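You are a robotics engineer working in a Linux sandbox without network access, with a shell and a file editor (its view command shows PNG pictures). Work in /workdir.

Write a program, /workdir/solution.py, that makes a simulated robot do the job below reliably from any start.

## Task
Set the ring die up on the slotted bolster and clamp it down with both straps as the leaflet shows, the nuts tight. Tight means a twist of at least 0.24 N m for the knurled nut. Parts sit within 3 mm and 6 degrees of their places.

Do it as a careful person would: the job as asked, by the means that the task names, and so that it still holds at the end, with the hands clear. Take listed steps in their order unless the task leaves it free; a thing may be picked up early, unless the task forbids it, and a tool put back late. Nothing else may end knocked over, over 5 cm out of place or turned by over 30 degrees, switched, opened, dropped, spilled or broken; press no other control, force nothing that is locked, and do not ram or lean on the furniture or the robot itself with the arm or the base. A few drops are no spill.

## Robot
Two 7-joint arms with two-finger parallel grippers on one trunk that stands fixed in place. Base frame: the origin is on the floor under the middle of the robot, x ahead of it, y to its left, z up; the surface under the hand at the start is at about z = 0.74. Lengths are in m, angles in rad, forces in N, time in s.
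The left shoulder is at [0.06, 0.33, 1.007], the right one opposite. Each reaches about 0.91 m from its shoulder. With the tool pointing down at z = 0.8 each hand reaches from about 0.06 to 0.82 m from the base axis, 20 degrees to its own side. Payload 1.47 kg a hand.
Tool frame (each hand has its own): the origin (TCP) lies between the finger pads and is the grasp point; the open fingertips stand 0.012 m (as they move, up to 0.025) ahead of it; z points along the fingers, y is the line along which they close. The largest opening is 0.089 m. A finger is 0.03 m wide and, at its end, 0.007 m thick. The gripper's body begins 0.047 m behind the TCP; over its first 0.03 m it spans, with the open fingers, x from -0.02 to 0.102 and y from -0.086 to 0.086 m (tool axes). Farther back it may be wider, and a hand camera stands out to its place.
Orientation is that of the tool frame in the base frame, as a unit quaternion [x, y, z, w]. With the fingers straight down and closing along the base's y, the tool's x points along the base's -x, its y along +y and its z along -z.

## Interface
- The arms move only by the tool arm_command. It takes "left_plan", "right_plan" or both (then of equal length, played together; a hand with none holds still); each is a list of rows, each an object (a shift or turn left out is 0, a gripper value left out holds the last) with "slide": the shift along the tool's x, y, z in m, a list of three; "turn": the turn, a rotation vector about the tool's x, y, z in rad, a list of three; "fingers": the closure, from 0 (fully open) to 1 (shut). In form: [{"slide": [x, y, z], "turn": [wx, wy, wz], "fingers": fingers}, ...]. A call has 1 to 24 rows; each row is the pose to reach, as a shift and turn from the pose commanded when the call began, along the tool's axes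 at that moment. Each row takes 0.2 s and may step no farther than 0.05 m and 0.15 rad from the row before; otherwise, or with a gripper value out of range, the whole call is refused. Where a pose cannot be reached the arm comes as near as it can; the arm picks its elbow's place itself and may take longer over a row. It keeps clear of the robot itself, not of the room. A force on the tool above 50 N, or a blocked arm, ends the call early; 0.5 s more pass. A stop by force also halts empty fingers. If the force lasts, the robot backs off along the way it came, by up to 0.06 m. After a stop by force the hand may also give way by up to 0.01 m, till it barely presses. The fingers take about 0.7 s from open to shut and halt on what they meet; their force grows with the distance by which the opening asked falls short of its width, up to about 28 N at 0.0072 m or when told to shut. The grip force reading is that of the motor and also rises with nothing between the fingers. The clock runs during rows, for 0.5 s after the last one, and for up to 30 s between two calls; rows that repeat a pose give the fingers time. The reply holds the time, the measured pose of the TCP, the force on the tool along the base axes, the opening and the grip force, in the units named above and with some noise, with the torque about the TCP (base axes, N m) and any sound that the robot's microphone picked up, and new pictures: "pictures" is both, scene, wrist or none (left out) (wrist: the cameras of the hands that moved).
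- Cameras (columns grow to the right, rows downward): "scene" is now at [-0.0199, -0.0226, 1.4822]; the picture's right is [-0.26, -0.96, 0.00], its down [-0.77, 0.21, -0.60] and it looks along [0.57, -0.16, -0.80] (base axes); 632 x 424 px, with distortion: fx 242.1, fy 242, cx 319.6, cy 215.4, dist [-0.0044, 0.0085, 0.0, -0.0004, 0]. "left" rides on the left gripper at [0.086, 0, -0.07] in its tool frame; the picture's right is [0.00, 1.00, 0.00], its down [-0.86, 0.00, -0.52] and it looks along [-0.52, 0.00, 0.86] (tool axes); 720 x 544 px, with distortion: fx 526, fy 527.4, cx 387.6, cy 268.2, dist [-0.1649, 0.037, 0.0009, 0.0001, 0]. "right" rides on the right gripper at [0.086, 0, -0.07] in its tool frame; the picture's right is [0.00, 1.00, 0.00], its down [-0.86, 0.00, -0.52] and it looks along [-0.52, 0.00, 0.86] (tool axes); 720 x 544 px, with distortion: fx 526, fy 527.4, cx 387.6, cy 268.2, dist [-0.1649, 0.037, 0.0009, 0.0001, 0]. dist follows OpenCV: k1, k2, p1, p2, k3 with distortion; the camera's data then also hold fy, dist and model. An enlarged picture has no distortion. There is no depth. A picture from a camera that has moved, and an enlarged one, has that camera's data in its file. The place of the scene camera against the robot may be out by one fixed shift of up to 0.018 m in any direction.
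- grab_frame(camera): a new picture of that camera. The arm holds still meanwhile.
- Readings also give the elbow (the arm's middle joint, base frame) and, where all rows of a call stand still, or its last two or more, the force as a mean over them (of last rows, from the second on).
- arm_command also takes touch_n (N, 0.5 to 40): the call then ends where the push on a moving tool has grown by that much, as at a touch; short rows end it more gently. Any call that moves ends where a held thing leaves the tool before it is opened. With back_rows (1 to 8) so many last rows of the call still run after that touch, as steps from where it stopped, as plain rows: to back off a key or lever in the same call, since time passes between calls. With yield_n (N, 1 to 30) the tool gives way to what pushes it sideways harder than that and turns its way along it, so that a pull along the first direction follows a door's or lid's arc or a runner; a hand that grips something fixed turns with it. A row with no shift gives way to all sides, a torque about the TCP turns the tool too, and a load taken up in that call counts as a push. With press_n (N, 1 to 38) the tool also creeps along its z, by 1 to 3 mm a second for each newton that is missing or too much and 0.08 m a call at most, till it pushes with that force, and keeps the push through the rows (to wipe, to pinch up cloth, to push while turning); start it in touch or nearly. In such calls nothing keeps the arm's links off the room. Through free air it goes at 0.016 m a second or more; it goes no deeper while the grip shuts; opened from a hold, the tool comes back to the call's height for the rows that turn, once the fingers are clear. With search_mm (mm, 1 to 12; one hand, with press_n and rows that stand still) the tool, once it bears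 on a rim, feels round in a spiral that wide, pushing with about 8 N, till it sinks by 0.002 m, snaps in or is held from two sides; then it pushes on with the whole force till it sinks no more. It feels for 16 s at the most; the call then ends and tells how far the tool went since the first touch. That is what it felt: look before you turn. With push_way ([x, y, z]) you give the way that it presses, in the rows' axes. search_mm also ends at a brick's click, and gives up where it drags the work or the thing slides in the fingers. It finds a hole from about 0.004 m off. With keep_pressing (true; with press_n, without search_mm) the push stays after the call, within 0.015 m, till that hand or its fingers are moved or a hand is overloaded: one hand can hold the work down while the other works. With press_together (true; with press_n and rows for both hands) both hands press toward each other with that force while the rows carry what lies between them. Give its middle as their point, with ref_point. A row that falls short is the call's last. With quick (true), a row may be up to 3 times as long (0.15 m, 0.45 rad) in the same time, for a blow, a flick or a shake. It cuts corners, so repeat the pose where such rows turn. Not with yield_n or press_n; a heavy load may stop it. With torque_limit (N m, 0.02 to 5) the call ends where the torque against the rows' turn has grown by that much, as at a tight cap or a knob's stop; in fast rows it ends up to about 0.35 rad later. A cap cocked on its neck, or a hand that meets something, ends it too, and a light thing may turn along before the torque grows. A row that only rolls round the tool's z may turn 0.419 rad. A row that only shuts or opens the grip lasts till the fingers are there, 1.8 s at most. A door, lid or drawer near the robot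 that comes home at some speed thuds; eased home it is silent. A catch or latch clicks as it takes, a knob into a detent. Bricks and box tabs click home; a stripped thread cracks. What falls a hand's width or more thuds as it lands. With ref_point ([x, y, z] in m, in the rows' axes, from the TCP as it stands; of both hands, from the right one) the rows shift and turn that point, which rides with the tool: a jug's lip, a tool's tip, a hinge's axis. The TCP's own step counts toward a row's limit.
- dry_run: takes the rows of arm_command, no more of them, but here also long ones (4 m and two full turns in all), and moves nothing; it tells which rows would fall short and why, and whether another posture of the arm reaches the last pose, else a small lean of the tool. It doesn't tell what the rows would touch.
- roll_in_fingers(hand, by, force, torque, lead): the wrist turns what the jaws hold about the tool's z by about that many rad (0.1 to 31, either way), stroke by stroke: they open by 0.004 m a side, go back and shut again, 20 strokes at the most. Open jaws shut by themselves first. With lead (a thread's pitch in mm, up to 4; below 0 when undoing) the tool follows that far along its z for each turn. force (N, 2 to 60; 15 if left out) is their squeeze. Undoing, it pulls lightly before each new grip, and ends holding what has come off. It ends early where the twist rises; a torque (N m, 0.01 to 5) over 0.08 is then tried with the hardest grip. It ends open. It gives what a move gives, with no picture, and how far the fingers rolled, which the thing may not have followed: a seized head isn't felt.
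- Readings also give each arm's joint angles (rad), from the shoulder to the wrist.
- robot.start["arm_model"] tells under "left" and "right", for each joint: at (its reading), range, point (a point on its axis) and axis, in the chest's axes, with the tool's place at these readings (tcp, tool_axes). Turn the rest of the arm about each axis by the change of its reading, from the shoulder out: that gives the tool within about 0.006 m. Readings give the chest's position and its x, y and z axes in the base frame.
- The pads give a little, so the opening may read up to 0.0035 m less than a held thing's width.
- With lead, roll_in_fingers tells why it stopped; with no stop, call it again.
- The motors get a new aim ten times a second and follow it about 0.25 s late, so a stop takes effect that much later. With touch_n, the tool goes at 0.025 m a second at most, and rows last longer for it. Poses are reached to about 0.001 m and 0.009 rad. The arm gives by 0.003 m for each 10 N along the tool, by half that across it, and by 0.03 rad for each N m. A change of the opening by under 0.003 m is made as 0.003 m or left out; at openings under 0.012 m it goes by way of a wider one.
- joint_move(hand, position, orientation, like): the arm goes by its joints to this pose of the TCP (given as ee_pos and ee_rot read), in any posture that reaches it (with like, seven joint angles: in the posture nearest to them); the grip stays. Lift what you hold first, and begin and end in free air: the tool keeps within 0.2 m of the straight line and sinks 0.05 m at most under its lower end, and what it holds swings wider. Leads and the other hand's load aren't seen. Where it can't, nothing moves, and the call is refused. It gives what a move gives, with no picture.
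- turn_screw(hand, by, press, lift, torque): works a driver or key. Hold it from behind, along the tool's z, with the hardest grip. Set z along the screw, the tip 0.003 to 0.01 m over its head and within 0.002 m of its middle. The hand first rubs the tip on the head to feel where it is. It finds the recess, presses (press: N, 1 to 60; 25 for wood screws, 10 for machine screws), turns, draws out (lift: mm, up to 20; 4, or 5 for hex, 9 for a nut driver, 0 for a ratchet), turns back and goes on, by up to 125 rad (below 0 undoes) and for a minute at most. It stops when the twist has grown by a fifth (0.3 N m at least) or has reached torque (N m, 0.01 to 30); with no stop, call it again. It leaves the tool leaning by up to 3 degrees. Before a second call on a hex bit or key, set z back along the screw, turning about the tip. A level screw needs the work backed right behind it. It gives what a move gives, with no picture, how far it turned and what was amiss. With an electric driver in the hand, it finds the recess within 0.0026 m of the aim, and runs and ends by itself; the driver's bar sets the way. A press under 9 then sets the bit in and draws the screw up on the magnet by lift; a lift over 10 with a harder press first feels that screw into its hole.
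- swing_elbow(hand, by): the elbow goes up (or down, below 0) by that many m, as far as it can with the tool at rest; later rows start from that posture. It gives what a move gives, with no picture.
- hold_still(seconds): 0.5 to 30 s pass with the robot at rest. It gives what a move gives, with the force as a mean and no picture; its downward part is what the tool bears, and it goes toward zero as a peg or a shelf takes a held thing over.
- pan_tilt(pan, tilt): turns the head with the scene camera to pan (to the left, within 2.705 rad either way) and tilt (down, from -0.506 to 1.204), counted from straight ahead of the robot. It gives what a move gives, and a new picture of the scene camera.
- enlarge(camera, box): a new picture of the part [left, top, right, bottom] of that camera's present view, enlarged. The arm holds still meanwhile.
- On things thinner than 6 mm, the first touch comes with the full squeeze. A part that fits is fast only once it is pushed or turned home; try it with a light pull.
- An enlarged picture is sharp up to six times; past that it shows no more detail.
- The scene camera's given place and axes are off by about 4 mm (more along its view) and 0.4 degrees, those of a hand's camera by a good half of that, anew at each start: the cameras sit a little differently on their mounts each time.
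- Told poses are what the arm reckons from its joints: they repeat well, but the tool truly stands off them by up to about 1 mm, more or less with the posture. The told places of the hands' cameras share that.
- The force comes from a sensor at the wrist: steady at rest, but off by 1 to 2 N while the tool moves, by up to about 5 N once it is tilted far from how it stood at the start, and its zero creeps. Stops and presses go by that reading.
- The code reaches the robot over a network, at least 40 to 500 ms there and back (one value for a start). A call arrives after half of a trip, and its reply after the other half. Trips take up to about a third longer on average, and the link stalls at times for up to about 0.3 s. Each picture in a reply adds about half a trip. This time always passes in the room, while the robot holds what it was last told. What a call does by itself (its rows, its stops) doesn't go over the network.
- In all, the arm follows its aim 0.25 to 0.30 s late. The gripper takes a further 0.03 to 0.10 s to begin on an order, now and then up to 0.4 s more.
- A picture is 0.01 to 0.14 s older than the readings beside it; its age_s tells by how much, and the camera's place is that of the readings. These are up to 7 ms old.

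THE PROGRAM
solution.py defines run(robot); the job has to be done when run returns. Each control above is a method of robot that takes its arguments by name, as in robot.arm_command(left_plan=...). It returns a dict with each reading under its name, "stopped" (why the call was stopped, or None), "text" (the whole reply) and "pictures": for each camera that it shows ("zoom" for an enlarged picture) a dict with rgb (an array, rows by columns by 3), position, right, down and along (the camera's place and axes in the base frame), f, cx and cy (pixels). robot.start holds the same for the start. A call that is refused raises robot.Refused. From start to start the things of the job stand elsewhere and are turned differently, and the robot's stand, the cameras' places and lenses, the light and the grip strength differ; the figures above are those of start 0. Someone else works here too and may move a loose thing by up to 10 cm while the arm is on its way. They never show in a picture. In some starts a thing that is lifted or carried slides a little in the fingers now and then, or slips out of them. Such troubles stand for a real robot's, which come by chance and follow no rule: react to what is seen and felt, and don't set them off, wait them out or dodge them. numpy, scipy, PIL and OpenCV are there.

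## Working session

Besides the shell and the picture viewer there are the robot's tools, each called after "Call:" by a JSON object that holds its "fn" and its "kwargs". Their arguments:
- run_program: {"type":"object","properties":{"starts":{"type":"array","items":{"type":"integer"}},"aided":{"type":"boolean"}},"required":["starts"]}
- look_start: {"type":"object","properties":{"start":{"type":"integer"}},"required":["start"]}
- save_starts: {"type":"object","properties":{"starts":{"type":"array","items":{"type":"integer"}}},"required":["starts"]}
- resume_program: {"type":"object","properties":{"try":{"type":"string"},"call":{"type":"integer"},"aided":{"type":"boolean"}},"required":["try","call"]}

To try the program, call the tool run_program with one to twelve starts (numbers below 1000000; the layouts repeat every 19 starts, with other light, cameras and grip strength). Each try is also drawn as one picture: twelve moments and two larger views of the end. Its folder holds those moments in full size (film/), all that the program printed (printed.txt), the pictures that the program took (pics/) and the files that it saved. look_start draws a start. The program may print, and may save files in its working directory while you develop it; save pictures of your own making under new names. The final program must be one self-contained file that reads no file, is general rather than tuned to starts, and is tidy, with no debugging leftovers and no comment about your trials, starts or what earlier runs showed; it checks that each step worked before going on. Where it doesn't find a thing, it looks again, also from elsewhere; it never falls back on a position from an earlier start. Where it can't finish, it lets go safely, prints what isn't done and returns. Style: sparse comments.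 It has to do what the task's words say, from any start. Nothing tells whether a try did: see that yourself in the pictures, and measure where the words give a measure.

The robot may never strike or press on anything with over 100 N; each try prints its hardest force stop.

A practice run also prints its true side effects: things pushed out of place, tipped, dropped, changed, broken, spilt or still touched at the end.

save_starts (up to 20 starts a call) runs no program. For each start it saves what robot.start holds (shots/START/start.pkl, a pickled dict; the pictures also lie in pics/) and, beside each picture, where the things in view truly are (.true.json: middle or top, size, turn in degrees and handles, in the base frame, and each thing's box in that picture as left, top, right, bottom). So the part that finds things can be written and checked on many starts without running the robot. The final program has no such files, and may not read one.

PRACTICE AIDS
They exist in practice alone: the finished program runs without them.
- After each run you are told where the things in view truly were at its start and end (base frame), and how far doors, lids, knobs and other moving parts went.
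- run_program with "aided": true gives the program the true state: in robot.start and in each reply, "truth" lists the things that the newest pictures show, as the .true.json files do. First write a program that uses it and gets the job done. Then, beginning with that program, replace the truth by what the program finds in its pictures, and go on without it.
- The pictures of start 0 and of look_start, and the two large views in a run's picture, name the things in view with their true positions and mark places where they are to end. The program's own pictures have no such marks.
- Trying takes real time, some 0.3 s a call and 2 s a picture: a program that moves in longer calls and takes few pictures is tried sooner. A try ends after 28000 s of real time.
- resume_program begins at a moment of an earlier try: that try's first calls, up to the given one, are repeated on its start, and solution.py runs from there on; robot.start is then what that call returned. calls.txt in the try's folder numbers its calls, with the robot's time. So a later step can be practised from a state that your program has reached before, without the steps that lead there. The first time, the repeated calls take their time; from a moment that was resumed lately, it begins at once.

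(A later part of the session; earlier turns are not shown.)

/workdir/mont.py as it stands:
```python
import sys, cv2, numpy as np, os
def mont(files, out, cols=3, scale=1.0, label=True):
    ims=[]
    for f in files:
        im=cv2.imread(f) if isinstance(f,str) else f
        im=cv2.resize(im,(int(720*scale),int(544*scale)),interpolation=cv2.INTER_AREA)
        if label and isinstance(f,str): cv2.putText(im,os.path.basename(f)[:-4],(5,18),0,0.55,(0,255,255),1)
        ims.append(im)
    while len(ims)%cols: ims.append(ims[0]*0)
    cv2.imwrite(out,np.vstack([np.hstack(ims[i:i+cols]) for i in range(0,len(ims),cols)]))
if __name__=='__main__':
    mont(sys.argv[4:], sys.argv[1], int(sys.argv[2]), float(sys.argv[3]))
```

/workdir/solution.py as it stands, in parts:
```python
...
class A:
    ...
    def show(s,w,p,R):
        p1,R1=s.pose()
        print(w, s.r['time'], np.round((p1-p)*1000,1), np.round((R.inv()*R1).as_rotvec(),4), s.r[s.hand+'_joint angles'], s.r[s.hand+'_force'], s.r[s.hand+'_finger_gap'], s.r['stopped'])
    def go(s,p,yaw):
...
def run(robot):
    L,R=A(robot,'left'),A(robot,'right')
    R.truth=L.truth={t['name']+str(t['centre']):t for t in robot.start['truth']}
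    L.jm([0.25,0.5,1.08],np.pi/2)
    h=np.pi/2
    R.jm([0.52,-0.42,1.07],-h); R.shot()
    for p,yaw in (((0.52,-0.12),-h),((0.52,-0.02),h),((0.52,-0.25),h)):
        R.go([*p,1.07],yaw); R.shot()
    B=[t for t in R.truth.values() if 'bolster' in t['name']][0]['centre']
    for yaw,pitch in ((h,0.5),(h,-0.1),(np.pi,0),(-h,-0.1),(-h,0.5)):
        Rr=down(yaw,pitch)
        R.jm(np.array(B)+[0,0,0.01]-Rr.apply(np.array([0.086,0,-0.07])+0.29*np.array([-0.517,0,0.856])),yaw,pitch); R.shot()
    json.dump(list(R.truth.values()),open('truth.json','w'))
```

Call:
{"fn": "run_program", "kwargs": {"starts": [0,1], "aided": true}}

```text
start 0: the program ran to its end; ended at 31 s after 20 calls; force stops 0; side effects: none; picture: runs/005_start0/film.png
truly, at the start (base frame, m): die holder middle [0.394, 0.029, 0.749], turned -177.0 degrees; ring die middle [0.642, -0.453, 0.754], turned -49.0 degrees; tee bolt middle [0.653, 0.113, 0.776], turned 169.0 degrees; heel block middle [0.496, -0.267, 0.75], turned 18.0 degrees; clamp strap middle [0.708, -0.179, 0.746], turned -113.0 degrees; thick washer middle [0.431, -0.127, 0.744], turned -36.0 degrees; tee bolt middle [0.392, -0.213, 0.776], turned -178.0 degrees; heel block middle [0.497, -0.202, 0.75], turned -131.0 degrees; clamp strap middle [0.516, -0.519, 0.746], turned 171.0 degrees; thick washer middle [0.697, -0.458, 0.744], turned -119.0 degrees; knurled nut middle [0.482, 0.046, 0.749], turned -2.0 degrees; knurled nut middle [0.533, -0.387, 0.749], turned -107.0 degrees; slotted bolster middle [0.589, -0.16, 0.76], turned -90.0 degrees; clip carton middle [0.468, 0.22, 0.749], turned 0.0 degrees; tag carton middle [0.578, 0.22, 0.749], turned 0.0 degrees; brown mailer right inner wall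 middle [0.512, 0.291, 0.741], turned to 0.0 degrees (shut 90.0, open 0.0)
truly, at the end (base frame, m): die holder middle [0.394, 0.029, 0.749], turned -177.0 degrees; ring die middle [0.642, -0.453, 0.754], turned -49.0 degrees; tee bolt middle [0.653, 0.113, 0.776], turned 169.0 degrees; heel block middle [0.496, -0.267, 0.75], turned 18.0 degrees; clamp strap middle [0.708, -0.179, 0.746], turned -113.0 degrees; thick washer middle [0.431, -0.127, 0.744], turned -36.0 degrees; tee bolt middle [0.392, -0.213, 0.776], turned -178.0 degrees; heel block middle [0.497, -0.202, 0.75], turned -131.0 degrees; clamp strap middle [0.516, -0.519, 0.746], turned 171.0 degrees; thick washer middle [0.697, -0.458, 0.744], turned -119.0 degrees; knurled nut middle [0.482, 0.046, 0.749], turned -2.0 degrees; knurled nut middle [0.533, -0.387, 0.749], turned -107.0 degrees; slotted bolster middle [0.589, -0.16, 0.76], turned -90.0 degrees; leaflet middle [0.878, -0.211, 0.873], turned -84.0 degrees; brown mailer front wall middle [0.421, 0.49, 0.741], turned to 0.0 degrees (shut 90.0, open 0.0); brown mailer left front ear middle [0.422, 0.611, 0.741], turned to -0.0 degrees (shut 90.0, open 0.0)
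truly, parts that move: brown mailer right inner wall turns from 90 (shut) to 0 (open) degrees: 0 at the start, 0 to 0 on the way, 0 at the end; brown mailer front wall turns from 90 (shut) to 0 (open) degrees: 0 at the start, 0 to 0 on the way, 0 at the end; brown mailer left front ear turns from 90 (shut) to 0 (open) degrees: -0 at the start, -0 to -0 on the way, -0 at the end; brown mailer right front ear turns from 90 (shut) to 0 (open) degrees: -0 at the start, -0 to -0 on the way, -0 at the end
jm 2.8 [ 0.9 -0.6  0. ] [ 0.0014 -0.0042  0.0028] [-0.675, -0.768, -0.031, 2.354, -0.024, 1.55, -2.271] [0.1, 0.2, 0.1] 0.089 None
jm 8.5 [ 0.  -0.1  0. ] [-0.0028  0.     -0.0028] [-0.431, -0.038, 0.232, 1.787, 0.009, 1.389, -1.775] [-0.1, 0.0, 0.1] 0.089 None
go 11.3 [0.5 0.6 0. ] [ 0.0071 -0.0042  0.0028] [-0.072, 0.115, 0.539, 1.623, -0.059, 1.426, -1.098] [-0.1, -0.2, 0.0] 0.089 None
go 18.3 [ 0.1  0.3 -0.5] [0.0014 0.0042 0.0057] [0.332, 0.288, 0.326, 1.396, -0.094, 1.471, 2.231] [-0.1, 0.3, 0.4] 0.089 None
go 20.6 [ 0.6  0.6 -0.2] [ 0.0028 -0.0085 -0.0085] [0.047, -0.044, 0.119, 1.798, 0.012, 1.384, 1.724] [-0.2, -0.2, -0.1] 0.089 None
jm 22.5 [-0.1  0.7  0.1] [-0.0034  0.0016 -0.0038] [0.586, 0.541, -0.066, 1.36, -0.393, 1.517, 2.169] [-0.2, -0.2, 0.1] 0.089 None
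jm 24.2 [-0.2  0.   0. ] [ 0.0027  0.0009 -0.003 ] [0.274, 0.232, -0.159, 1.834, 0.154, 1.066, 1.614] [0.0, 0.1, 0.0] 0.089 None
jm 26.8 [0.4 0.  0.1] [ 0.002  0.    -0.002] [0.269, 0.524, 0.012, 1.382, -0.003, 1.236, 0.281] [-0.2, 0.3, 0.0] 0.089 None
jm 29.3 [0.2 0.5 0.4] [-0.0029  0.001  -0.0013] [0.443, 0.447, 0.044, 1.513, -0.115, 1.227, -1.049] [0.5, 0.3, 0.2] 0.089 None
jm 31.2 [ 0.1  0.7 -0.1] [ 0.0028  0.0016 -0.0051] [-0.223, 0.246, 0.333, 1.85, 0.485, 1.063, -1.717] [0.2, 0.3, -0.3] 0.089 None

start 1: the program ran to its end; ended at 38 s after 20 calls; force stops 0; side effects: none; picture: runs/005_start1/film.png
truly, at the start (base frame, m): die holder middle [0.383, -0.45, 0.749], turned 107.0 degrees; ring die middle [0.485, -0.356, 0.754], turned -162.0 degrees; tee bolt middle [0.67, -0.168, 0.776], turned 93.0 degrees; heel block middle [0.442, -0.219, 0.75], turned 33.0 degrees; clamp strap middle [0.367, 0.006, 0.746], turned -116.0 degrees; tee bolt middle [0.504, -0.53, 0.776], turned -141.0 degrees; heel block middle [0.515, -0.463, 0.75], turned -93.0 degrees; clamp strap middle [0.609, -0.333, 0.746], turned 171.0 degrees; thick washer middle [0.369, -0.221, 0.744], turned 176.0 degrees; knurled nut middle [0.636, 0.049, 0.749], turned -120.0 degrees; knurled nut middle [0.67, -0.254, 0.749], turned 100.0 degrees; slotted bolster middle [0.539, -0.16, 0.76], turned -90.0 degrees; clip carton middle [0.418, 0.22, 0.749], turned 0.0 degrees; tag carton middle [0.528, 0.22, 0.749], turned 0.0 degrees; ear defenders middle [0.1, -0.85, 1.001], turned 170.0 degrees; leaflet middle [0.821, -0.149, 0.873], turned -88.0 degrees
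truly, at the end (base frame, m): ring die middle [0.485, -0.356, 0.754], turned -162.0 degrees; tee bolt middle [0.67, -0.168, 0.776], turned 93.0 degrees; heel block middle [0.442, -0.219, 0.75], turned 33.0 degrees; clamp strap middle [0.367, 0.006, 0.746], turned -116.0 degrees; thick washer middle [0.33, -0.075, 0.744], turned -98.0 degrees; clamp strap middle [0.609, -0.333, 0.746], turned 171.0 degrees; thick washer middle [0.369, -0.221, 0.744], turned 176.0 degrees; knurled nut middle [0.636, 0.049, 0.749], turned -120.0 degrees; knurled nut middle [0.67, -0.254, 0.749], turned 100.0 degrees; slotted bolster middle [0.539, -0.16, 0.76], turned -90.0 degrees; leaflet middle [0.821, -0.149, 0.873], turned -88.0 degrees; brown mailer front wall middle [0.371, 0.49, 0.741], turned to 0.0 degrees (shut 90.0, open 0.0); brown mailer left front ear middle [0.372, 0.611, 0.741], turned to -0.0 degrees (shut 90.0, open 0.0); brown mailer right front ear middle [0.372, 0.369, 0.741], turned to -0.0 degrees (shut 90.0, open 0.0); brown mailer middle [0.462, 0.49, 0.741], turned -90.0 degrees; brown mailer left outer wall middle [0.462, 0.62, 0.741], turned to -0.0 degrees (shut 90.0, open 0.0)
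truly, parts that move: brown mailer front wall turns from 90 (shut) to 0 (open) degrees: 0 at the start, 0 to 0 on the way, 0 at the end; brown mailer left front ear turns from 90 (shut) to 0 (open) degrees: -0 at the start, -0 to -0 on the way, -0 at the end; brown mailer right front ear turns from 90 (shut) to 0 (open) degrees: -0 at the start, -0 to -0 on the way, -0 at the end; brown mailer left outer wall turns from 90 (shut) to 0 (open) degrees: -0 at the start, -0 to -0 on the way, -0 at the end
jm 2.4 [-0.4  0.1  0.2] [ 0.      0.0028 -0.    ] [-0.675, -0.763, -0.037, 2.349, -0.023, 1.557, -2.272] [0.2, -0.1, 0.0] 0.0887 None
jm 8.2 [-0.2  0.2 -0.4] [ 0.0042  0.0014 -0.0028] [-0.29, -0.035, 0.094, 1.785, 0.003, 1.395, -1.77] [0.2, -0.1, 0.0] 0.0887 None
go 11.8 [ 1.5 -0.6  0.3] [-0.0057 -0.0028  0.0028] [0.045, 0.101, 0.408, 1.634, -0.047, 1.412, -1.107] [0.6, -0.2, -0.3] 0.0887 None
go 19.7 [-0.1  0.4 -0.1] [-0.  0. -0.] [0.407, 0.281, 0.23, 1.398, -0.063, 1.47, 2.204] [-0.2, 0.1, -0.1] 0.0887 None
go 22.7 [-0.2  0.3  0.1] [ 0.0028 -0.0028 -0.0085] [0.138, -0.045, 0.031, 1.798, 0.005, 1.388, 1.73] [0.0, 0.2, -0.3] 0.0887 None
jm 25.1 [ 0.1 -0.5 -0.2] [-0.0021  0.0016  0.0024] [0.735, 0.384, -0.19, 1.599, -0.353, 1.45, 2.217] [-0.3, 0.4, 0.3] 0.0887 None
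jm 27.5 [-0.1  0.5  0. ] [-0.0013 -0.0004  0.0015] [0.394, 0.077, -0.257, 2.033, 0.138, 1.026, 1.639] [0.0, -0.1, -0.2] 0.0887 None
jm 30.9 [-0.1 -0.3 -0.1] [ 0.002  0.002 -0.004] [0.283, 0.344, 0.024, 1.651, -0.009, 1.143, 0.304] [0.1, 0.3, -0.3] 0.0887 None
jm 34.1 [-0.2  0.6  0.6] [-0.0044  0.0024 -0.004 ] [0.494, 0.291, 0.028, 1.735, -0.105, 1.162, -1.009] [0.2, 0.0, -0.1] 0.0887 None
jm 36.7 [-0.1 -0.3 -0.3] [-0.0004  0.0033  0.0014] [-0.208, 0.079, 0.305, 2.053, 0.562, 1.038, -1.772] [0.3, 0.4, -0.2] 0.0887 None
```

```bash
cd /workdir; ls runs; ls runs/006*; cat runs/006*/printed.txt;  python3 mont.py dbg/m1.png 3 0.7 $(ls runs/006*/pics/*_right.png | tail -n +2)
```

```text
002_start0
003_start14
004_start14
005_start0
005_start1ls: cannot access 'runs/006*': No such file or directory
cat: 'runs/006*/printed.txt': No such file or directory
ls: cannot access 'runs/006*/pics/*_right.png': No such file or directory
Traceback (most recent call last):
  File "/workdir/mont.py", line 12, in <module>
    mont(sys.argv[4:], sys.argv[1], int(sys.argv[2]), float(sys.argv[3]))
    ~~~~^^^^^^^^^^^^^^^^^^^^^^^^^^^^^^^^^^^^^^^^^^^^^^^^^^^^^^^^^^^^^^^^^
  File "/workdir/mont.py", line 10, in mont
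    cv2.imwrite(out,np.vstack([np.hstack(ims[i:i+cols]) for i in range(0,len(ims),cols)]))
                    ~~~~~~~~~^^^^^^^^^^^^^^^^^^^^^^^^^^^^^^^^^^^^^^^^^^^^^^^^^^^^^^^^^^^^
ValueError: need at least one array to concatenate
```

View /workdir/dbg/m1.png

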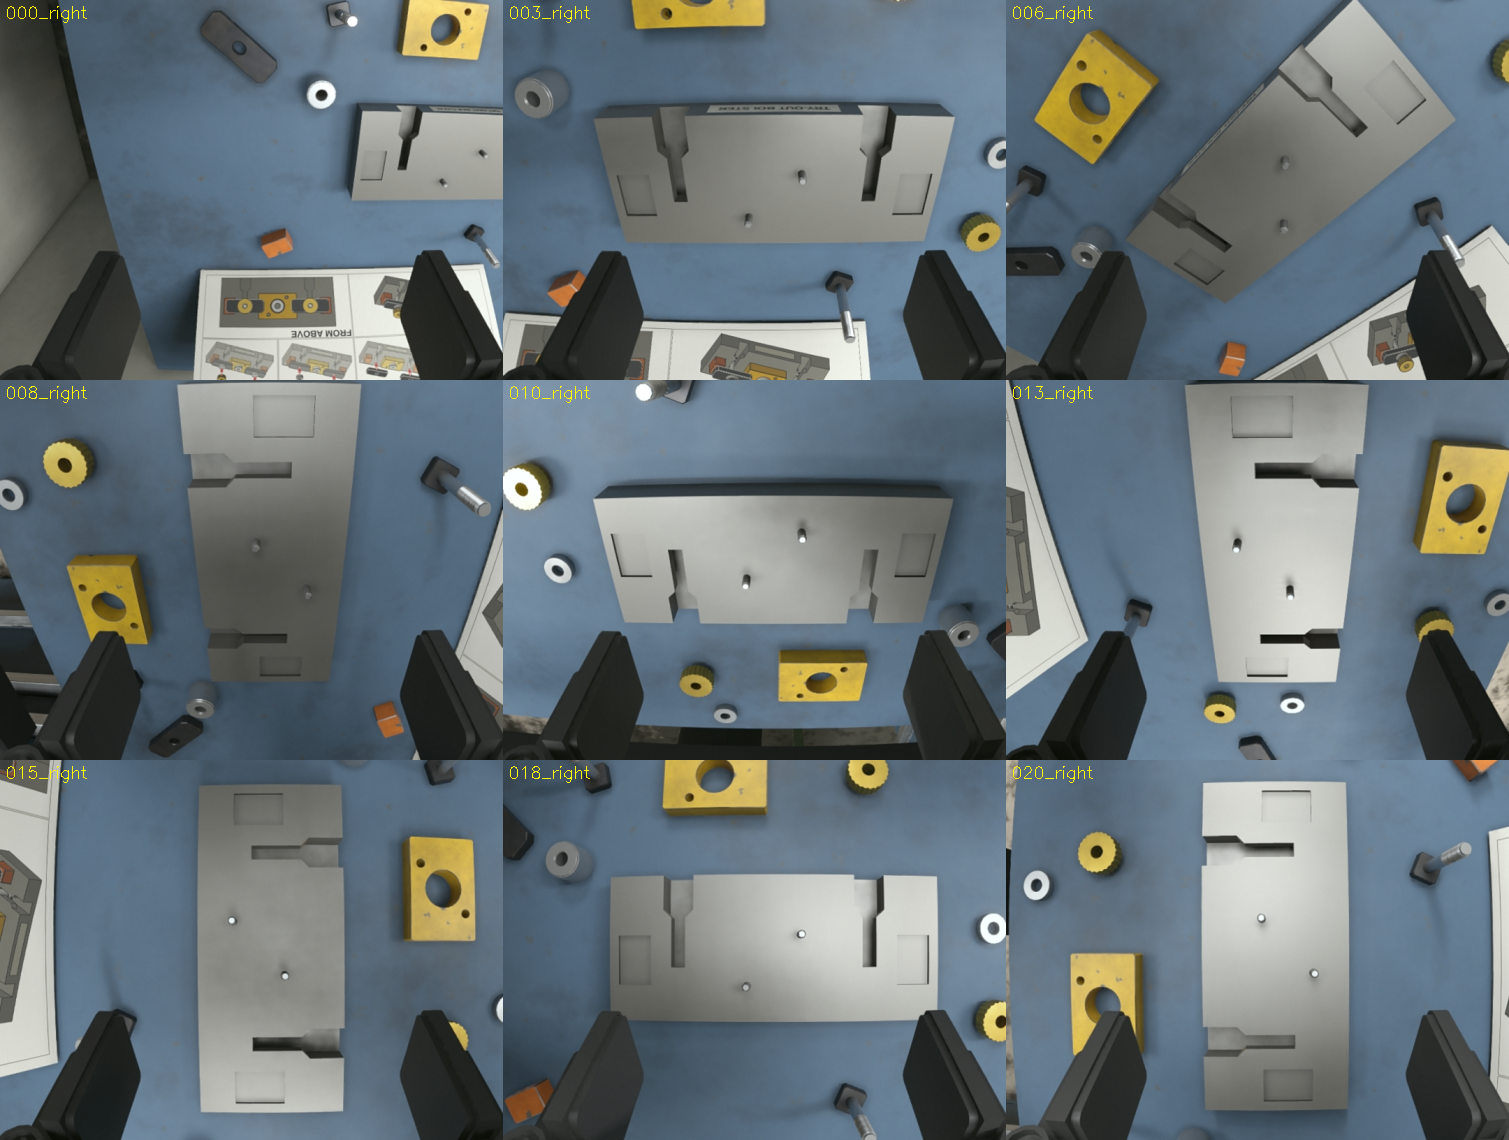

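```bash
cd /workdir; ls runs/005_start1 ;  python3 mont.py dbg/m1.png 2 0.8 $(ls runs/005_start1/pics/*_right.png | sed -n 2,5p)
```

```text
calls.txt
film
film.png
pics
printed.txt
solution.py
truth.json
```

View /workdir/dbg/m1.png

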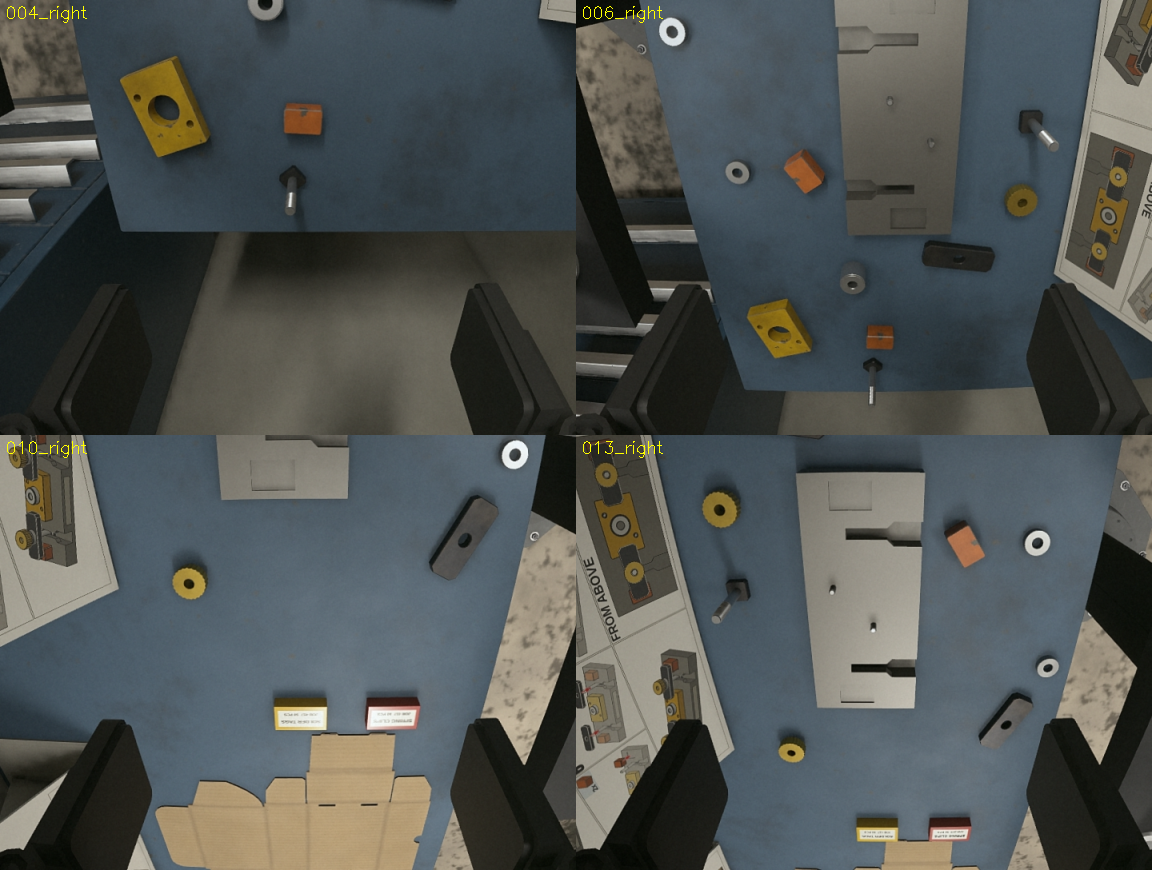

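```bash
cd /workdir; python3 - <<'EOF'
s=open('solution.py').read()
s=s.replace("        print(w, s.r['time']","        if np.linalg.norm(p1-p)>0.003 or s.r['stopped']: print(w, s.r['time']")
s=s.replace("((h,0.5),(h,-0.1),(np.pi,0),(-h,-0.1),(-h,0.5))","((h,0.5),(np.pi,0),(-h,0.5))")
open('solution.py','w').write(s)
EOF
```

```text
(no output)
```

Call:
{"fn": "run_program", "kwargs": {"starts": [2,3,4,5,6,7,8,9,10], "aided": true}}

```text
start 2: the program ran to its end; ended at 29 s after 16 calls; force stops 0; side effects: none; picture: runs/006_start2/film.png
truly, at the start (base frame, m): die holder middle [0.391, -0.093, 0.749], turned -65.0 degrees; ring die middle [0.524, -0.398, 0.754], turned -71.0 degrees; tee bolt middle [0.639, 0.223, 0.776], turned -92.0 degrees; heel block middle [0.507, 0.156, 0.75], turned -2.0 degrees; clamp strap middle [0.72, -0.052, 0.746], turned -94.0 degrees; thick washer middle [0.41, -0.185, 0.744], turned -79.0 degrees; tee bolt middle [0.378, -0.38, 0.776], turned -111.0 degrees; heel block middle [0.685, -0.188, 0.75], turned 155.0 degrees; clamp strap middle [0.595, -0.314, 0.746], turned -49.0 degrees; thick washer middle [0.487, -0.001, 0.744], turned 173.0 degrees; knurled nut middle [0.447, 0.187, 0.749], turned -43.0 degrees; knurled nut middle [0.456, -0.308, 0.749], turned 90.0 degrees; slotted bolster middle [0.589, -0.11, 0.76], turned -90.0 degrees; clip carton middle [0.468, 0.27, 0.749], turned 0.0 degrees; tag carton middle [0.578, 0.27, 0.749], turned 0.0 degrees; brown mailer right inner wall middle [0.511, 0.341, 0.741], turned to 0.0 degrees (shut 90.0, open 0.0)
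truly, at the end (base frame, m): die holder middle [0.391, -0.093, 0.749], turned -65.0 degrees; ring die middle [0.524, -0.398, 0.754], turned -71.0 degrees; tee bolt middle [0.639, 0.223, 0.776], turned -92.0 degrees; heel block middle [0.507, 0.156, 0.75], turned -2.0 degrees; clamp strap middle [0.72, -0.052, 0.746], turned -94.0 degrees; thick washer middle [0.41, -0.185, 0.744], turned -79.0 degrees; heel block middle [0.685, -0.188, 0.75], turned 155.0 degrees; clamp strap middle [0.595, -0.314, 0.746], turned -49.0 degrees; thick washer middle [0.487, -0.001, 0.744], turned 173.0 degrees; knurled nut middle [0.447, 0.187, 0.749], turned -43.0 degrees; knurled nut middle [0.456, -0.308, 0.749], turned 90.0 degrees; slotted bolster middle [0.589, -0.11, 0.76], turned -90.0 degrees; leaflet middle [0.855, -0.091, 0.873], turned -91.0 degrees; brown mailer front wall middle [0.421, 0.54, 0.741], turned to 0.0 degrees (shut 90.0, open 0.0); brown mailer right front ear middle [0.422, 0.419, 0.741], turned to -0.0 degrees (shut 90.0, open 0.0); brown mailer left front ear middle [0.422, 0.661, 0.741], turned to -0.0 degrees (shut 90.0, open 0.0)
truly, parts that move: brown mailer right inner wall turns from 90 (shut) to 0 (open) degrees: 0 at the start, 0 to 0 on the way, 0 at the end; brown mailer front wall turns from 90 (shut) to 0 (open) degrees: 0 at the start, 0 to 0 on the way, 0 at the end; brown mailer right front ear turns from 90 (shut) to 0 (open) degrees: -0 at the start, -0 to -0 on the way, -0 at the end; brown mailer left front ear turns from 90 (shut) to 0 (open) degrees: -0 at the start, -0 to -0 on the way, -0 at the end

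start 3: the program ran to its end; ended at 32 s after 16 calls; force stops 0; side effects: none; picture: runs/006_start3/film.png
truly, at the start (base frame, m): die holder middle [0.408, -0.206, 0.749], turned -102.0 degrees; ring die middle [0.457, -0.418, 0.754], turned -48.0 degrees; tee bolt middle [0.652, -0.283, 0.776], turned -164.0 degrees; heel block middle [0.368, 0.006, 0.75], turned 111.0 degrees; clamp strap middle [0.483, 0.022, 0.746], turned -111.0 degrees; tee bolt middle [0.65, -0.389, 0.776], turned -106.0 degrees; heel block middle [0.516, -0.446, 0.75], turned -132.0 degrees; clamp strap middle [0.36, -0.396, 0.746], turned -126.0 degrees; thick washer middle [0.427, -0.499, 0.744], turned -169.0 degrees; knurled nut middle [0.645, -0.035, 0.749], turned -57.0 degrees; knurled nut middle [0.493, -0.543, 0.749], turned -112.0 degrees; slotted bolster middle [0.539, -0.21, 0.76], turned -90.0 degrees; clip carton middle [0.418, 0.17, 0.749], turned 0.0 degrees; tag carton middle [0.528, 0.17, 0.749], turned 0.0 degrees; brown mailer right inner wall middle [0.462, 0.241, 0.741], turned to 0.0 degrees (shut 90.0, open 0.0); leaflet middle [0.804, -0.226, 0.873], turned -91.0 degrees
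truly, at the end (base frame, m): die holder middle [0.408, -0.206, 0.749], turned -102.0 degrees; ring die middle [0.457, -0.418, 0.754], turned -48.0 degrees; tee bolt middle [0.652, -0.283, 0.776], turned -164.0 degrees; heel block middle [0.368, 0.006, 0.75], turned 111.0 degrees; clamp strap middle [0.483, 0.022, 0.746], turned -111.0 degrees; thick washer middle [0.346, -0.11, 0.744], turned 86.0 degrees; tee bolt middle [0.65, -0.389, 0.776], turned -106.0 degrees; heel block middle [0.516, -0.446, 0.75], turned -132.0 degrees; clamp strap middle [0.36, -0.396, 0.746], turned -126.0 degrees; knurled nut middle [0.645, -0.035, 0.749], turned -57.0 degrees; slotted bolster middle [0.539, -0.21, 0.76], turned -90.0 degrees; leaflet middle [0.804, -0.226, 0.873], turned -91.0 degrees; brown mailer front wall middle [0.371, 0.44, 0.741], turned to 0.0 degrees (shut 90.0, open 0.0); brown mailer left front ear middle [0.372, 0.561, 0.741], turned to -0.0 degrees (shut 90.0, open 0.0); brown mailer right front ear middle [0.372, 0.319, 0.741], turned to -0.0 degrees (shut 90.0, open 0.0); brown mailer middle [0.462, 0.44, 0.741], turned -90.0 degrees
truly, parts that move: brown mailer right inner wall turns from 90 (shut) to 0 (open) degrees: 0 at the start, 0 to 0 on the way, 0 at the end; brown mailer front wall turns from 90 (shut) to 0 (open) degrees: 0 at the start, 0 to 0 on the way, 0 at the end; brown mailer left front ear turns from 90 (shut) to 0 (open) degrees: -0 at the start, -0 to -0 on the way, -0 at the end; brown mailer right front ear turns from 90 (shut) to 0 (open) degrees: -0 at the start, -0 to -0 on the way, -0 at the end; brown mailer left outer wall turns from 90 (shut) to 0 (open) degrees: -0 at the start, -0 to -0 on the way, -0 at the end;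 brown mailer left wall top turns from 90 (shut) to 0 (open) degrees: 0 at the start, 0 to 0 on the way, 0 at the end; brown mailer left inner wall turns from 90 (shut) to 0 (open) degrees: 0 at the start, 0 to 0 on the way, 0 at the end

start 4: the program ran to its end; ended at 28 s after 16 calls; force stops 0; side effects: none; picture: runs/006_start4/film.png
truly, at the start (base frame, m): die holder middle [0.381, -0.125, 0.749], turned 71.0 degrees; ring die middle [0.434, -0.383, 0.754], turned -140.0 degrees; tee bolt middle [0.355, 0.063, 0.776], turned -65.0 degrees; heel block middle [0.445, 0.052, 0.75], turned 101.0 degrees; clamp strap middle [0.565, 0.023, 0.746], turned -26.0 degrees; thick washer middle [0.433, -0.034, 0.744], turned 75.0 degrees; tee bolt middle [0.653, -0.25, 0.776], turned -74.0 degrees; heel block middle [0.442, -0.283, 0.75], turned -14.0 degrees; clamp strap middle [0.574, -0.394, 0.746], turned 122.0 degrees; thick washer middle [0.543, -0.494, 0.744], turned -121.0 degrees; knurled nut middle [0.697, -0.181, 0.749], turned 172.0 degrees; clip carton middle [0.418, 0.17, 0.749], turned 0.0 degrees; tag carton middle [0.528, 0.17, 0.749], turned 0.0 degrees; slotted bolster middle [0.539, -0.21, 0.76], turned -90.0 degrees; brown mailer right inner wall middle [0.461, 0.241, 0.741], turned to 0.0 degrees (shut 90.0, open 0.0); brown mailer right wall top middle [0.461, 0.275, 0.741], turned to 0.0 degrees (shut 90.0, open 0.0)
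truly, at the end (base frame, m): die holder middle [0.381, -0.125, 0.749], turned 71.0 degrees; ring die middle [0.434, -0.383, 0.754], turned -140.0 degrees; tee bolt middle [0.355, 0.063, 0.776], turned -65.0 degrees; heel block middle [0.445, 0.052, 0.75], turned 101.0 degrees; clamp strap middle [0.565, 0.023, 0.746], turned -26.0 degrees; thick washer middle [0.433, -0.034, 0.744], turned 75.0 degrees; tee bolt middle [0.653, -0.25, 0.776], turned -74.0 degrees; heel block middle [0.442, -0.283, 0.75], turned -14.0 degrees; clamp strap middle [0.574, -0.394, 0.746], turned 122.0 degrees; knurled nut middle [0.697, -0.181, 0.749], turned 172.0 degrees; slotted bolster middle [0.539, -0.21, 0.76], turned -90.0 degrees; leaflet middle [0.853, -0.166, 0.873], turned -89.0 degrees; brown mailer front wall middle [0.371, 0.44, 0.741], turned to 0.0 degrees (shut 90.0, open 0.0); brown mailer left front ear middle [0.372, 0.561, 0.741], turned to -0.0 degrees (shut 90.0, open 0.0); brown mailer right front ear middle [0.372, 0.319, 0.741], turned to -0.0 degrees (shut 90.0, open 0.0); brown mailer middle [0.461, 0.44, 0.741], turned -90.0 degrees
truly, parts that move: brown mailer right inner wall turns from 90 (shut) to 0 (open) degrees: 0 at the start, 0 to 0 on the way, 0 at the end; brown mailer right wall top turns from 90 (shut) to 0 (open) degrees: 0 at the start, 0 to 0 on the way, 0 at the end; brown mailer front wall turns from 90 (shut) to 0 (open) degrees: 0 at the start, 0 to 0 on the way, 0 at the end; brown mailer left front ear turns from 90 (shut) to 0 (open) degrees: -0 at the start, -0 to -0 on the way, -0 at the end; brown mailer right front ear turns from 90 (shut) to 0 (open) degrees: -0 at the start, -0 to -0 on the way, -0 at the end; brown mailer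 left outer wall turns from 90 (shut) to 0 (open) degrees: -0 at the start, -0 to -0 on the way, -0 at the end

start 5: the program ran to its end; ended at 24 s after 16 calls; force stops 0; side effects: none; picture: runs/006_start5/film.png
truly, at the start (base frame, m): die holder middle [0.423, 0.025, 0.749], turned 58.0 degrees; ring die middle [0.474, -0.126, 0.754], turned -60.0 degrees; tee bolt middle [0.499, 0.193, 0.776], turned -103.0 degrees; heel block middle [0.582, 0.054, 0.75], turned 83.0 degrees; clamp strap middle [0.42, 0.167, 0.746], turned 169.0 degrees; thick washer middle [0.503, -0.045, 0.744], turned -170.0 degrees; tee bolt middle [0.444, -0.319, 0.776], turned 90.0 degrees; heel block middle [0.673, -0.295, 0.75], turned 140.0 degrees; clamp strap middle [0.6, -0.311, 0.746], turned -90.0 degrees; thick washer middle [0.418, -0.171, 0.744], turned -72.0 degrees; knurled nut middle [0.669, 0.05, 0.749], turned -175.0 degrees; knurled nut middle [0.428, -0.384, 0.749], turned 128.0 degrees; clip carton middle [0.468, 0.27, 0.749], turned 0.0 degrees; tag carton middle [0.578, 0.27, 0.749], turned 0.0 degrees; brown mailer right inner wall middle [0.511, 0.341, 0.741], turned to 0.0 degrees (shut 90.0, open 0.0); slotted bolster middle [0.589, -0.11, 0.76], turned -90.0 degrees
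truly, at the end (base frame, m): die holder middle [0.423, 0.025, 0.749], turned 58.0 degrees; ring die middle [0.474, -0.126, 0.754], turned -60.0 degrees; tee bolt middle [0.499, 0.193, 0.776], turned -103.0 degrees; heel block middle [0.582, 0.054, 0.75], turned 83.0 degrees; clamp strap middle [0.42, 0.167, 0.746], turned 169.0 degrees; thick washer middle [0.503, -0.045, 0.744], turned -170.0 degrees; tee bolt middle [0.444, -0.319, 0.776], turned 90.0 degrees; heel block middle [0.673, -0.295, 0.75], turned 140.0 degrees; clamp strap middle [0.6, -0.311, 0.746], turned -90.0 degrees; thick washer middle [0.418, -0.171, 0.744], turned -72.0 degrees; knurled nut middle [0.669, 0.05, 0.749], turned -175.0 degrees; knurled nut middle [0.428, -0.384, 0.749], turned 128.0 degrees; slotted bolster middle [0.589, -0.11, 0.76], turned -90.0 degrees; leaflet middle [0.872, -0.049, 0.873], turned -81.0 degrees; brown mailer front wall middle [0.421, 0.54, 0.741], turned to 0.0 degrees (shut 90.0, open 0.0); brown mailer right front ear middle [0.422, 0.419, 0.741], turned to -0.0 degrees (shut 90.0, open 0.0)
truly, parts that move: brown mailer right inner wall turns from 90 (shut) to 0 (open) degrees: 0 at the start, 0 to 0 on the way, 0 at the end; brown mailer front wall turns from 90 (shut) to 0 (open) degrees: 0 at the start, 0 to 0 on the way, 0 at the end; brown mailer right front ear turns from 90 (shut) to 0 (open) degrees: -0 at the start, -0 to -0 on the way, -0 at the end; brown mailer left front ear turns from 90 (shut) to 0 (open) degrees: -0 at the start, -0 to -0 on the way, -0 at the end; brown mailer right outer wall turns from 90 (shut) to 0 (open) degrees: -0 at the start, -0 to -0 on the way, -0 at the end

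start 6: the program ran to its end; ended at 31 s after 16 calls; force stops 0; side effects: none; picture: runs/006_start6/film.png
truly, at the start (base frame, m): die holder middle [0.403, -0.177, 0.749], turned -95.0 degrees; ring die middle [0.585, -0.438, 0.754], turned 36.0 degrees; tee bolt middle [0.431, 0.04, 0.776], turned -147.0 degrees; heel block middle [0.731, 0.104, 0.75], turned -151.0 degrees; clamp strap middle [0.715, -0.261, 0.746], turned 65.0 degrees; thick washer middle [0.535, 0.105, 0.744], turned 130.0 degrees; tee bolt middle [0.481, -0.202, 0.776], turned -98.0 degrees; heel block middle [0.682, -0.402, 0.75], turned 79.0 degrees; clamp strap middle [0.641, -0.52, 0.746], turned 169.0 degrees; thick washer middle [0.515, -0.484, 0.744], turned -65.0 degrees; knurled nut middle [0.453, -0.063, 0.749], turned 129.0 degrees; knurled nut middle [0.428, -0.45, 0.749], turned -53.0 degrees; slotted bolster middle [0.589, -0.21, 0.76], turned -90.0 degrees; clip carton middle [0.468, 0.17, 0.749], turned 0.0 degrees; tag carton middle [0.578, 0.17, 0.749], turned 0.0 degrees; brown mailer right inner wall middle [0.512, 0.241, 0.741], turned to 0.0 degrees (shut 90.0, open 0.0)
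truly, at the end (base frame, m): die holder middle [0.403, -0.177, 0.749], turned -95.0 degrees; ring die middle [0.585, -0.438, 0.754], turned 36.0 degrees; tee bolt middle [0.431, 0.04, 0.776], turned -147.0 degrees; heel block middle [0.731, 0.104, 0.75], turned -151.0 degrees; clamp strap middle [0.715, -0.261, 0.746], turned 65.0 degrees; thick washer middle [0.535, 0.105, 0.744], turned 130.0 degrees; tee bolt middle [0.481, -0.202, 0.776], turned -98.0 degrees; heel block middle [0.682, -0.402, 0.75], turned 79.0 degrees; clamp strap middle [0.641, -0.52, 0.746], turned 169.0 degrees; knurled nut middle [0.453, -0.063, 0.749], turned 129.0 degrees; slotted bolster middle [0.589, -0.21, 0.76], turned -90.0 degrees; leaflet middle [0.88, -0.131, 0.873], turned -93.0 degrees; brown mailer front wall middle [0.421, 0.44, 0.741], turned to 0.0 degrees (shut 90.0, open 0.0); brown mailer left front ear middle [0.422, 0.561, 0.741], turned to -0.0 degrees (shut 90.0, open 0.0); brown mailer right front ear middle [0.422, 0.319, 0.741], turned to -0.0 degrees (shut 90.0, open 0.0); brown mailer middle [0.512, 0.44, 0.741], turned -90.0 degrees
truly, parts that move: brown mailer right inner wall turns from 90 (shut) to 0 (open) degrees: 0 at the start, 0 to 0 on the way, 0 at the end; brown mailer front wall turns from 90 (shut) to 0 (open) degrees: 0 at the start, 0 to 0 on the way, 0 at the end; brown mailer left front ear turns from 90 (shut) to 0 (open) degrees: -0 at the start, -0 to -0 on the way, -0 at the end; brown mailer right front ear turns from 90 (shut) to 0 (open) degrees: -0 at the start, -0 to -0 on the way, -0 at the end; brown mailer left outer wall turns from 90 (shut) to 0 (open) degrees: -0 at the start, -0 to -0 on the way, -0 at the end; brown mailer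 left wall top turns from 90 (shut) to 0 (open) degrees: 0 at the start, 0 to 0 on the way, 0 at the end

start 7: the program ran to its end; ended at 32 s after 16 calls; force stops 0; side effects: none; picture: runs/006_start7/film.png
truly, at the start (base frame, m): die holder middle [0.312, -0.298, 0.749], turned -104.0 degrees; ring die middle [0.344, 0.019, 0.754], turned 57.0 degrees; tee bolt middle [0.273, -0.142, 0.776], turned -30.0 degrees; heel block middle [0.243, 0.022, 0.75], turned 172.0 degrees; clamp strap middle [0.317, 0.135, 0.746], turned 86.0 degrees; thick washer middle [0.348, -0.112, 0.744], turned -76.0 degrees; tee bolt middle [0.299, -0.057, 0.776], turned 120.0 degrees; heel block middle [0.375, -0.379, 0.75], turned 101.0 degrees; clamp strap middle [0.509, -0.446, 0.746], turned -15.0 degrees; thick washer middle [0.448, -0.379, 0.744], turned 71.0 degrees; knurled nut middle [0.387, 0.129, 0.749], turned -42.0 degrees; knurled nut middle [0.513, -0.328, 0.749], turned -20.0 degrees; slotted bolster middle [0.439, -0.16, 0.76], turned -90.0 degrees; leaflet middle [0.699, -0.289, 0.873], turned -85.0 degrees; tag carton middle [0.428, 0.22, 0.749], turned 0.0 degrees; clip carton middle [0.318, 0.22, 0.749], turned 0.0 degrees
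truly, at the end (base frame, m): die holder middle [0.312, -0.298, 0.749], turned -104.0 degrees; ring die middle [0.344, 0.019, 0.754], turned 57.0 degrees; tee bolt middle [0.273, -0.142, 0.776], turned -30.0 degrees; heel block middle [0.243, 0.022, 0.75], turned 172.0 degrees; clamp strap middle [0.317, 0.135, 0.746], turned 86.0 degrees; thick washer middle [0.348, -0.112, 0.744], turned -76.0 degrees; tee bolt middle [0.299, -0.057, 0.776], turned 120.0 degrees; heel block middle [0.375, -0.379, 0.75], turned 101.0 degrees; clamp strap middle [0.509, -0.446, 0.746], turned -15.0 degrees; thick washer middle [0.448, -0.379, 0.744], turned 71.0 degrees; knurled nut middle [0.387, 0.129, 0.749], turned -42.0 degrees; knurled nut middle [0.513, -0.328, 0.749], turned -20.0 degrees; slotted bolster middle [0.439, -0.16, 0.76], turned -90.0 degrees; leaflet middle [0.699, -0.289, 0.873], turned -85.0 degrees; brown mailer front wall middle [0.271, 0.49, 0.741], turned to 0.0 degrees (shut 90.0, open 0.0); brown mailer middle [0.361, 0.49, 0.741], turned -90.0 degrees
truly, parts that move: brown mailer front wall turns from 90 (shut) to 0 (open) degrees: 0 at the start, 0 to 0 on the way, 0 at the end; brown mailer left front ear turns from 90 (shut) to 0 (open) degrees: -0 at the start, -0 to -0 on the way, -0 at the end; brown mailer right front ear turns from 90 (shut) to 0 (open) degrees: -0 at the start, -0 to -0 on the way, -0 at the end

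start 8: the program ran to its end; ended at 34 s after 16 calls; force stops 0; side effects: none; picture: runs/006_start8/film.png
truly, at the start (base frame, m): die holder middle [0.475, -0.188, 0.749], turned -180.0 degrees; ring die middle [0.561, -0.329, 0.754], turned 61.0 degrees; tee bolt middle [0.677, -0.202, 0.776], turned -115.0 degrees; heel block middle [0.688, -0.036, 0.75], turned -179.0 degrees; clamp strap middle [0.426, -0.068, 0.746], turned -10.0 degrees; thick washer middle [0.413, 0.019, 0.744], turned 75.0 degrees; tee bolt middle [0.585, -0.381, 0.776], turned 174.0 degrees; heel block middle [0.696, -0.151, 0.75], turned -60.0 degrees; clamp strap middle [0.43, -0.338, 0.746], turned 116.0 degrees; thick washer middle [0.647, -0.328, 0.744], turned 126.0 degrees; knurled nut middle [0.588, 0.101, 0.749], turned 148.0 degrees; knurled nut middle [0.554, -0.466, 0.749], turned -52.0 degrees; clip carton middle [0.468, 0.22, 0.749], turned 0.0 degrees; slotted bolster middle [0.589, -0.16, 0.76], turned -90.0 degrees; tag carton middle [0.578, 0.22, 0.749], turned 0.0 degrees; brown mailer right inner wall middle [0.512, 0.291, 0.741], turned to 0.0 degrees (shut 90.0, open 0.0)
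truly, at the end (base frame, m): die holder middle [0.475, -0.188, 0.749], turned -180.0 degrees; ring die middle [0.561, -0.329, 0.754], turned 61.0 degrees; tee bolt middle [0.677, -0.202, 0.776], turned -115.0 degrees; heel block middle [0.688, -0.036, 0.75], turned -179.0 degrees; clamp strap middle [0.426, -0.068, 0.746], turned -10.0 degrees; thick washer middle [0.413, 0.019, 0.744], turned 75.0 degrees; tee bolt middle [0.585, -0.381, 0.776], turned 174.0 degrees; heel block middle [0.696, -0.151, 0.75], turned -60.0 degrees; clamp strap middle [0.43, -0.338, 0.746], turned 116.0 degrees; thick washer middle [0.647, -0.328, 0.744], turned 126.0 degrees; knurled nut middle [0.588, 0.101, 0.749], turned 148.0 degrees; knurled nut middle [0.554, -0.466, 0.749], turned -52.0 degrees; slotted bolster middle [0.589, -0.16, 0.76], turned -90.0 degrees; leaflet middle [0.876, -0.288, 0.873], turned -82.0 degrees; brown mailer front wall middle [0.421, 0.49, 0.741], turned to 0.0 degrees (shut 90.0, open 0.0); brown mailer left front ear middle [0.422, 0.611, 0.741], turned to -0.0 degrees (shut 90.0, open 0.0)
truly, parts that move: brown mailer right inner wall turns from 90 (shut) to 0 (open) degrees: 0 at the start, 0 to 0 on the way, 0 at the end; brown mailer front wall turns from 90 (shut) to 0 (open) degrees: 0 at the start, 0 to 0 on the way, 0 at the end; brown mailer left front ear turns from 90 (shut) to 0 (open) degrees: -0 at the start, -0 to -0 on the way, -0 at the end; brown mailer right front ear turns from 90 (shut) to 0 (open) degrees: -0 at the start, -0 to -0 on the way, -0 at the end

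start 9: the program ran to its end; ended at 34 s after 16 calls; force stops 0; side effects: none; picture: runs/006_start9/film.png
truly, at the start (base frame, m): die holder middle [0.431, 0.074, 0.749], turned 29.0 degrees; ring die middle [0.686, 0.02, 0.754], turned 134.0 degrees; tee bolt middle [0.476, -0.044, 0.776], turned -71.0 degrees; heel block middle [0.708, 0.15, 0.75], turned 68.0 degrees; clamp strap middle [0.444, -0.13, 0.746], turned -157.0 degrees; thick washer middle [0.678, -0.071, 0.744], turned -111.0 degrees; tee bolt middle [0.535, -0.322, 0.776], turned 98.0 degrees; heel block middle [0.47, -0.456, 0.75], turned 103.0 degrees; clamp strap middle [0.605, -0.377, 0.746], turned -51.0 degrees; thick washer middle [0.427, -0.348, 0.744], turned -174.0 degrees; knurled nut middle [0.643, 0.142, 0.749], turned -178.0 degrees; knurled nut middle [0.48, -0.208, 0.749], turned 45.0 degrees; clip carton middle [0.468, 0.27, 0.749], turned 0.0 degrees; tag carton middle [0.578, 0.27, 0.749], turned 0.0 degrees; brown mailer right inner wall middle [0.512, 0.341, 0.741], turned to 0.0 degrees (shut 90.0, open 0.0); slotted bolster middle [0.589, -0.11, 0.76], turned -90.0 degrees
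truly, at the end (base frame, m): die holder middle [0.431, 0.074, 0.749], turned 29.0 degrees; ring die middle [0.686, 0.02, 0.754], turned 134.0 degrees; tee bolt middle [0.476, -0.044, 0.776], turned -71.0 degrees; heel block middle [0.708, 0.15, 0.75], turned 68.0 degrees; clamp strap middle [0.444, -0.13, 0.746], turned -157.0 degrees; thick washer middle [0.678, -0.071, 0.744], turned -111.0 degrees; tee bolt middle [0.535, -0.322, 0.776], turned 98.0 degrees; heel block middle [0.47, -0.456, 0.75], turned 103.0 degrees; clamp strap middle [0.605, -0.377, 0.746], turned -51.0 degrees; thick washer middle [0.427, -0.348, 0.744], turned -174.0 degrees; knurled nut middle [0.643, 0.142, 0.749], turned -178.0 degrees; knurled nut middle [0.48, -0.208, 0.749], turned 45.0 degrees; slotted bolster middle [0.589, -0.11, 0.76], turned -90.0 degrees; leaflet middle [0.895, -0.114, 0.873], turned -83.0 degrees; brown mailer front wall middle [0.421, 0.54, 0.741], turned to 0.0 degrees (shut 90.0, open 0.0); brown mailer right front ear middle [0.422, 0.419, 0.741], turned to -0.0 degrees (shut 90.0, open 0.0)
truly, parts that move: brown mailer right inner wall turns from 90 (shut) to 0 (open) degrees: 0 at the start, 0 to 0 on the way, 0 at the end; brown mailer front wall turns from 90 (shut) to 0 (open) degrees: 0 at the start, 0 to 0 on the way, 0 at the end; brown mailer right front ear turns from 90 (shut) to 0 (open) degrees: -0 at the start, -0 to -0 on the way, -0 at the end; brown mailer left front ear turns from 90 (shut) to 0 (open) degrees: -0 at the start, -0 to -0 on the way, -0 at the end

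start 10: the program ran to its end; ended at 29 s after 16 calls; force stops 0; side effects: none; picture: runs/006_start10/film.png
truly, at the start (base frame, m): die holder middle [0.354, -0.027, 0.749], turned -137.0 degrees; ring die middle [0.542, -0.348, 0.754], turned 170.0 degrees; tee bolt middle [0.658, 0.184, 0.776], turned 143.0 degrees; heel block middle [0.586, -0.165, 0.75], turned 117.0 degrees; clamp strap middle [0.668, 0.111, 0.746], turned -13.0 degrees; tee bolt middle [0.312, -0.106, 0.776], turned -11.0 degrees; heel block middle [0.463, -0.493, 0.75], turned -177.0 degrees; clamp strap middle [0.322, -0.225, 0.746], turned -66.0 degrees; thick washer middle [0.384, -0.204, 0.744], turned -80.0 degrees; knurled nut middle [0.512, 0.083, 0.749], turned -89.0 degrees; knurled nut middle [0.612, -0.423, 0.749], turned 58.0 degrees; slotted bolster middle [0.489, -0.11, 0.76], turned -90.0 degrees; tag carton middle [0.478, 0.27, 0.749], turned 0.0 degrees; clip carton middle [0.368, 0.27, 0.749], turned 0.0 degrees; leaflet middle [0.766, -0.153, 0.873], turned -86.0 degrees; brown mailer right inner wall middle [0.411, 0.341, 0.741], turned to 0.0 degrees (shut 90.0, open 0.0)
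truly, at the end (base frame, m): die holder middle [0.354, -0.027, 0.749], turned -137.0 degrees; ring die middle [0.542, -0.348, 0.754], turned 170.0 degrees; tee bolt middle [0.658, 0.184, 0.776], turned 143.0 degrees; heel block middle [0.586, -0.165, 0.75], turned 117.0 degrees; clamp strap middle [0.668, 0.111, 0.746], turned -13.0 degrees; tee bolt middle [0.312, -0.106, 0.776], turned -11.0 degrees; heel block middle [0.463, -0.493, 0.75], turned -177.0 degrees; clamp strap middle [0.322, -0.225, 0.746], turned -66.0 degrees; thick washer middle [0.384, -0.204, 0.744], turned -80.0 degrees; knurled nut middle [0.512, 0.083, 0.749], turned -89.0 degrees; knurled nut middle [0.612, -0.423, 0.749], turned 58.0 degrees; slotted bolster middle [0.489, -0.11, 0.76], turned -90.0 degrees; leaflet middle [0.766, -0.153, 0.873], turned -86.0 degrees; brown mailer front wall middle [0.321, 0.54, 0.741], turned to 0.0 degrees (shut 90.0, open 0.0); brown mailer right front ear middle [0.322, 0.419, 0.741], turned to -0.0 degrees (shut 90.0, open 0.0); brown mailer middle [0.411, 0.54, 0.741], turned -90.0 degrees
truly, parts that move: brown mailer right inner wall turns from 90 (shut) to 0 (open) degrees: 0 at the start, 0 to 0 on the way, 0 at the end; brown mailer front wall turns from 90 (shut) to 0 (open) degrees: 0 at the start, 0 to 0 on the way, 0 at the end; brown mailer left front ear turns from 90 (shut) to 0 (open) degrees: -0 at the start, -0 to -0 on the way, -0 at the end; brown mailer right outer wall turns from 90 (shut) to 0 (open) degrees: -0 at the start, -0 to -0 on the way, -0 at the end; brown mailer right wall top turns from 90 (shut) to 0 (open) degrees: 0 at the start, 0 to 0 on the way, 0 at the end; brown mailer right front ear turns from 90 (shut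) to 0 (open) degrees: -0 at the start, -0 to -0 on the way, -0 at the end
```

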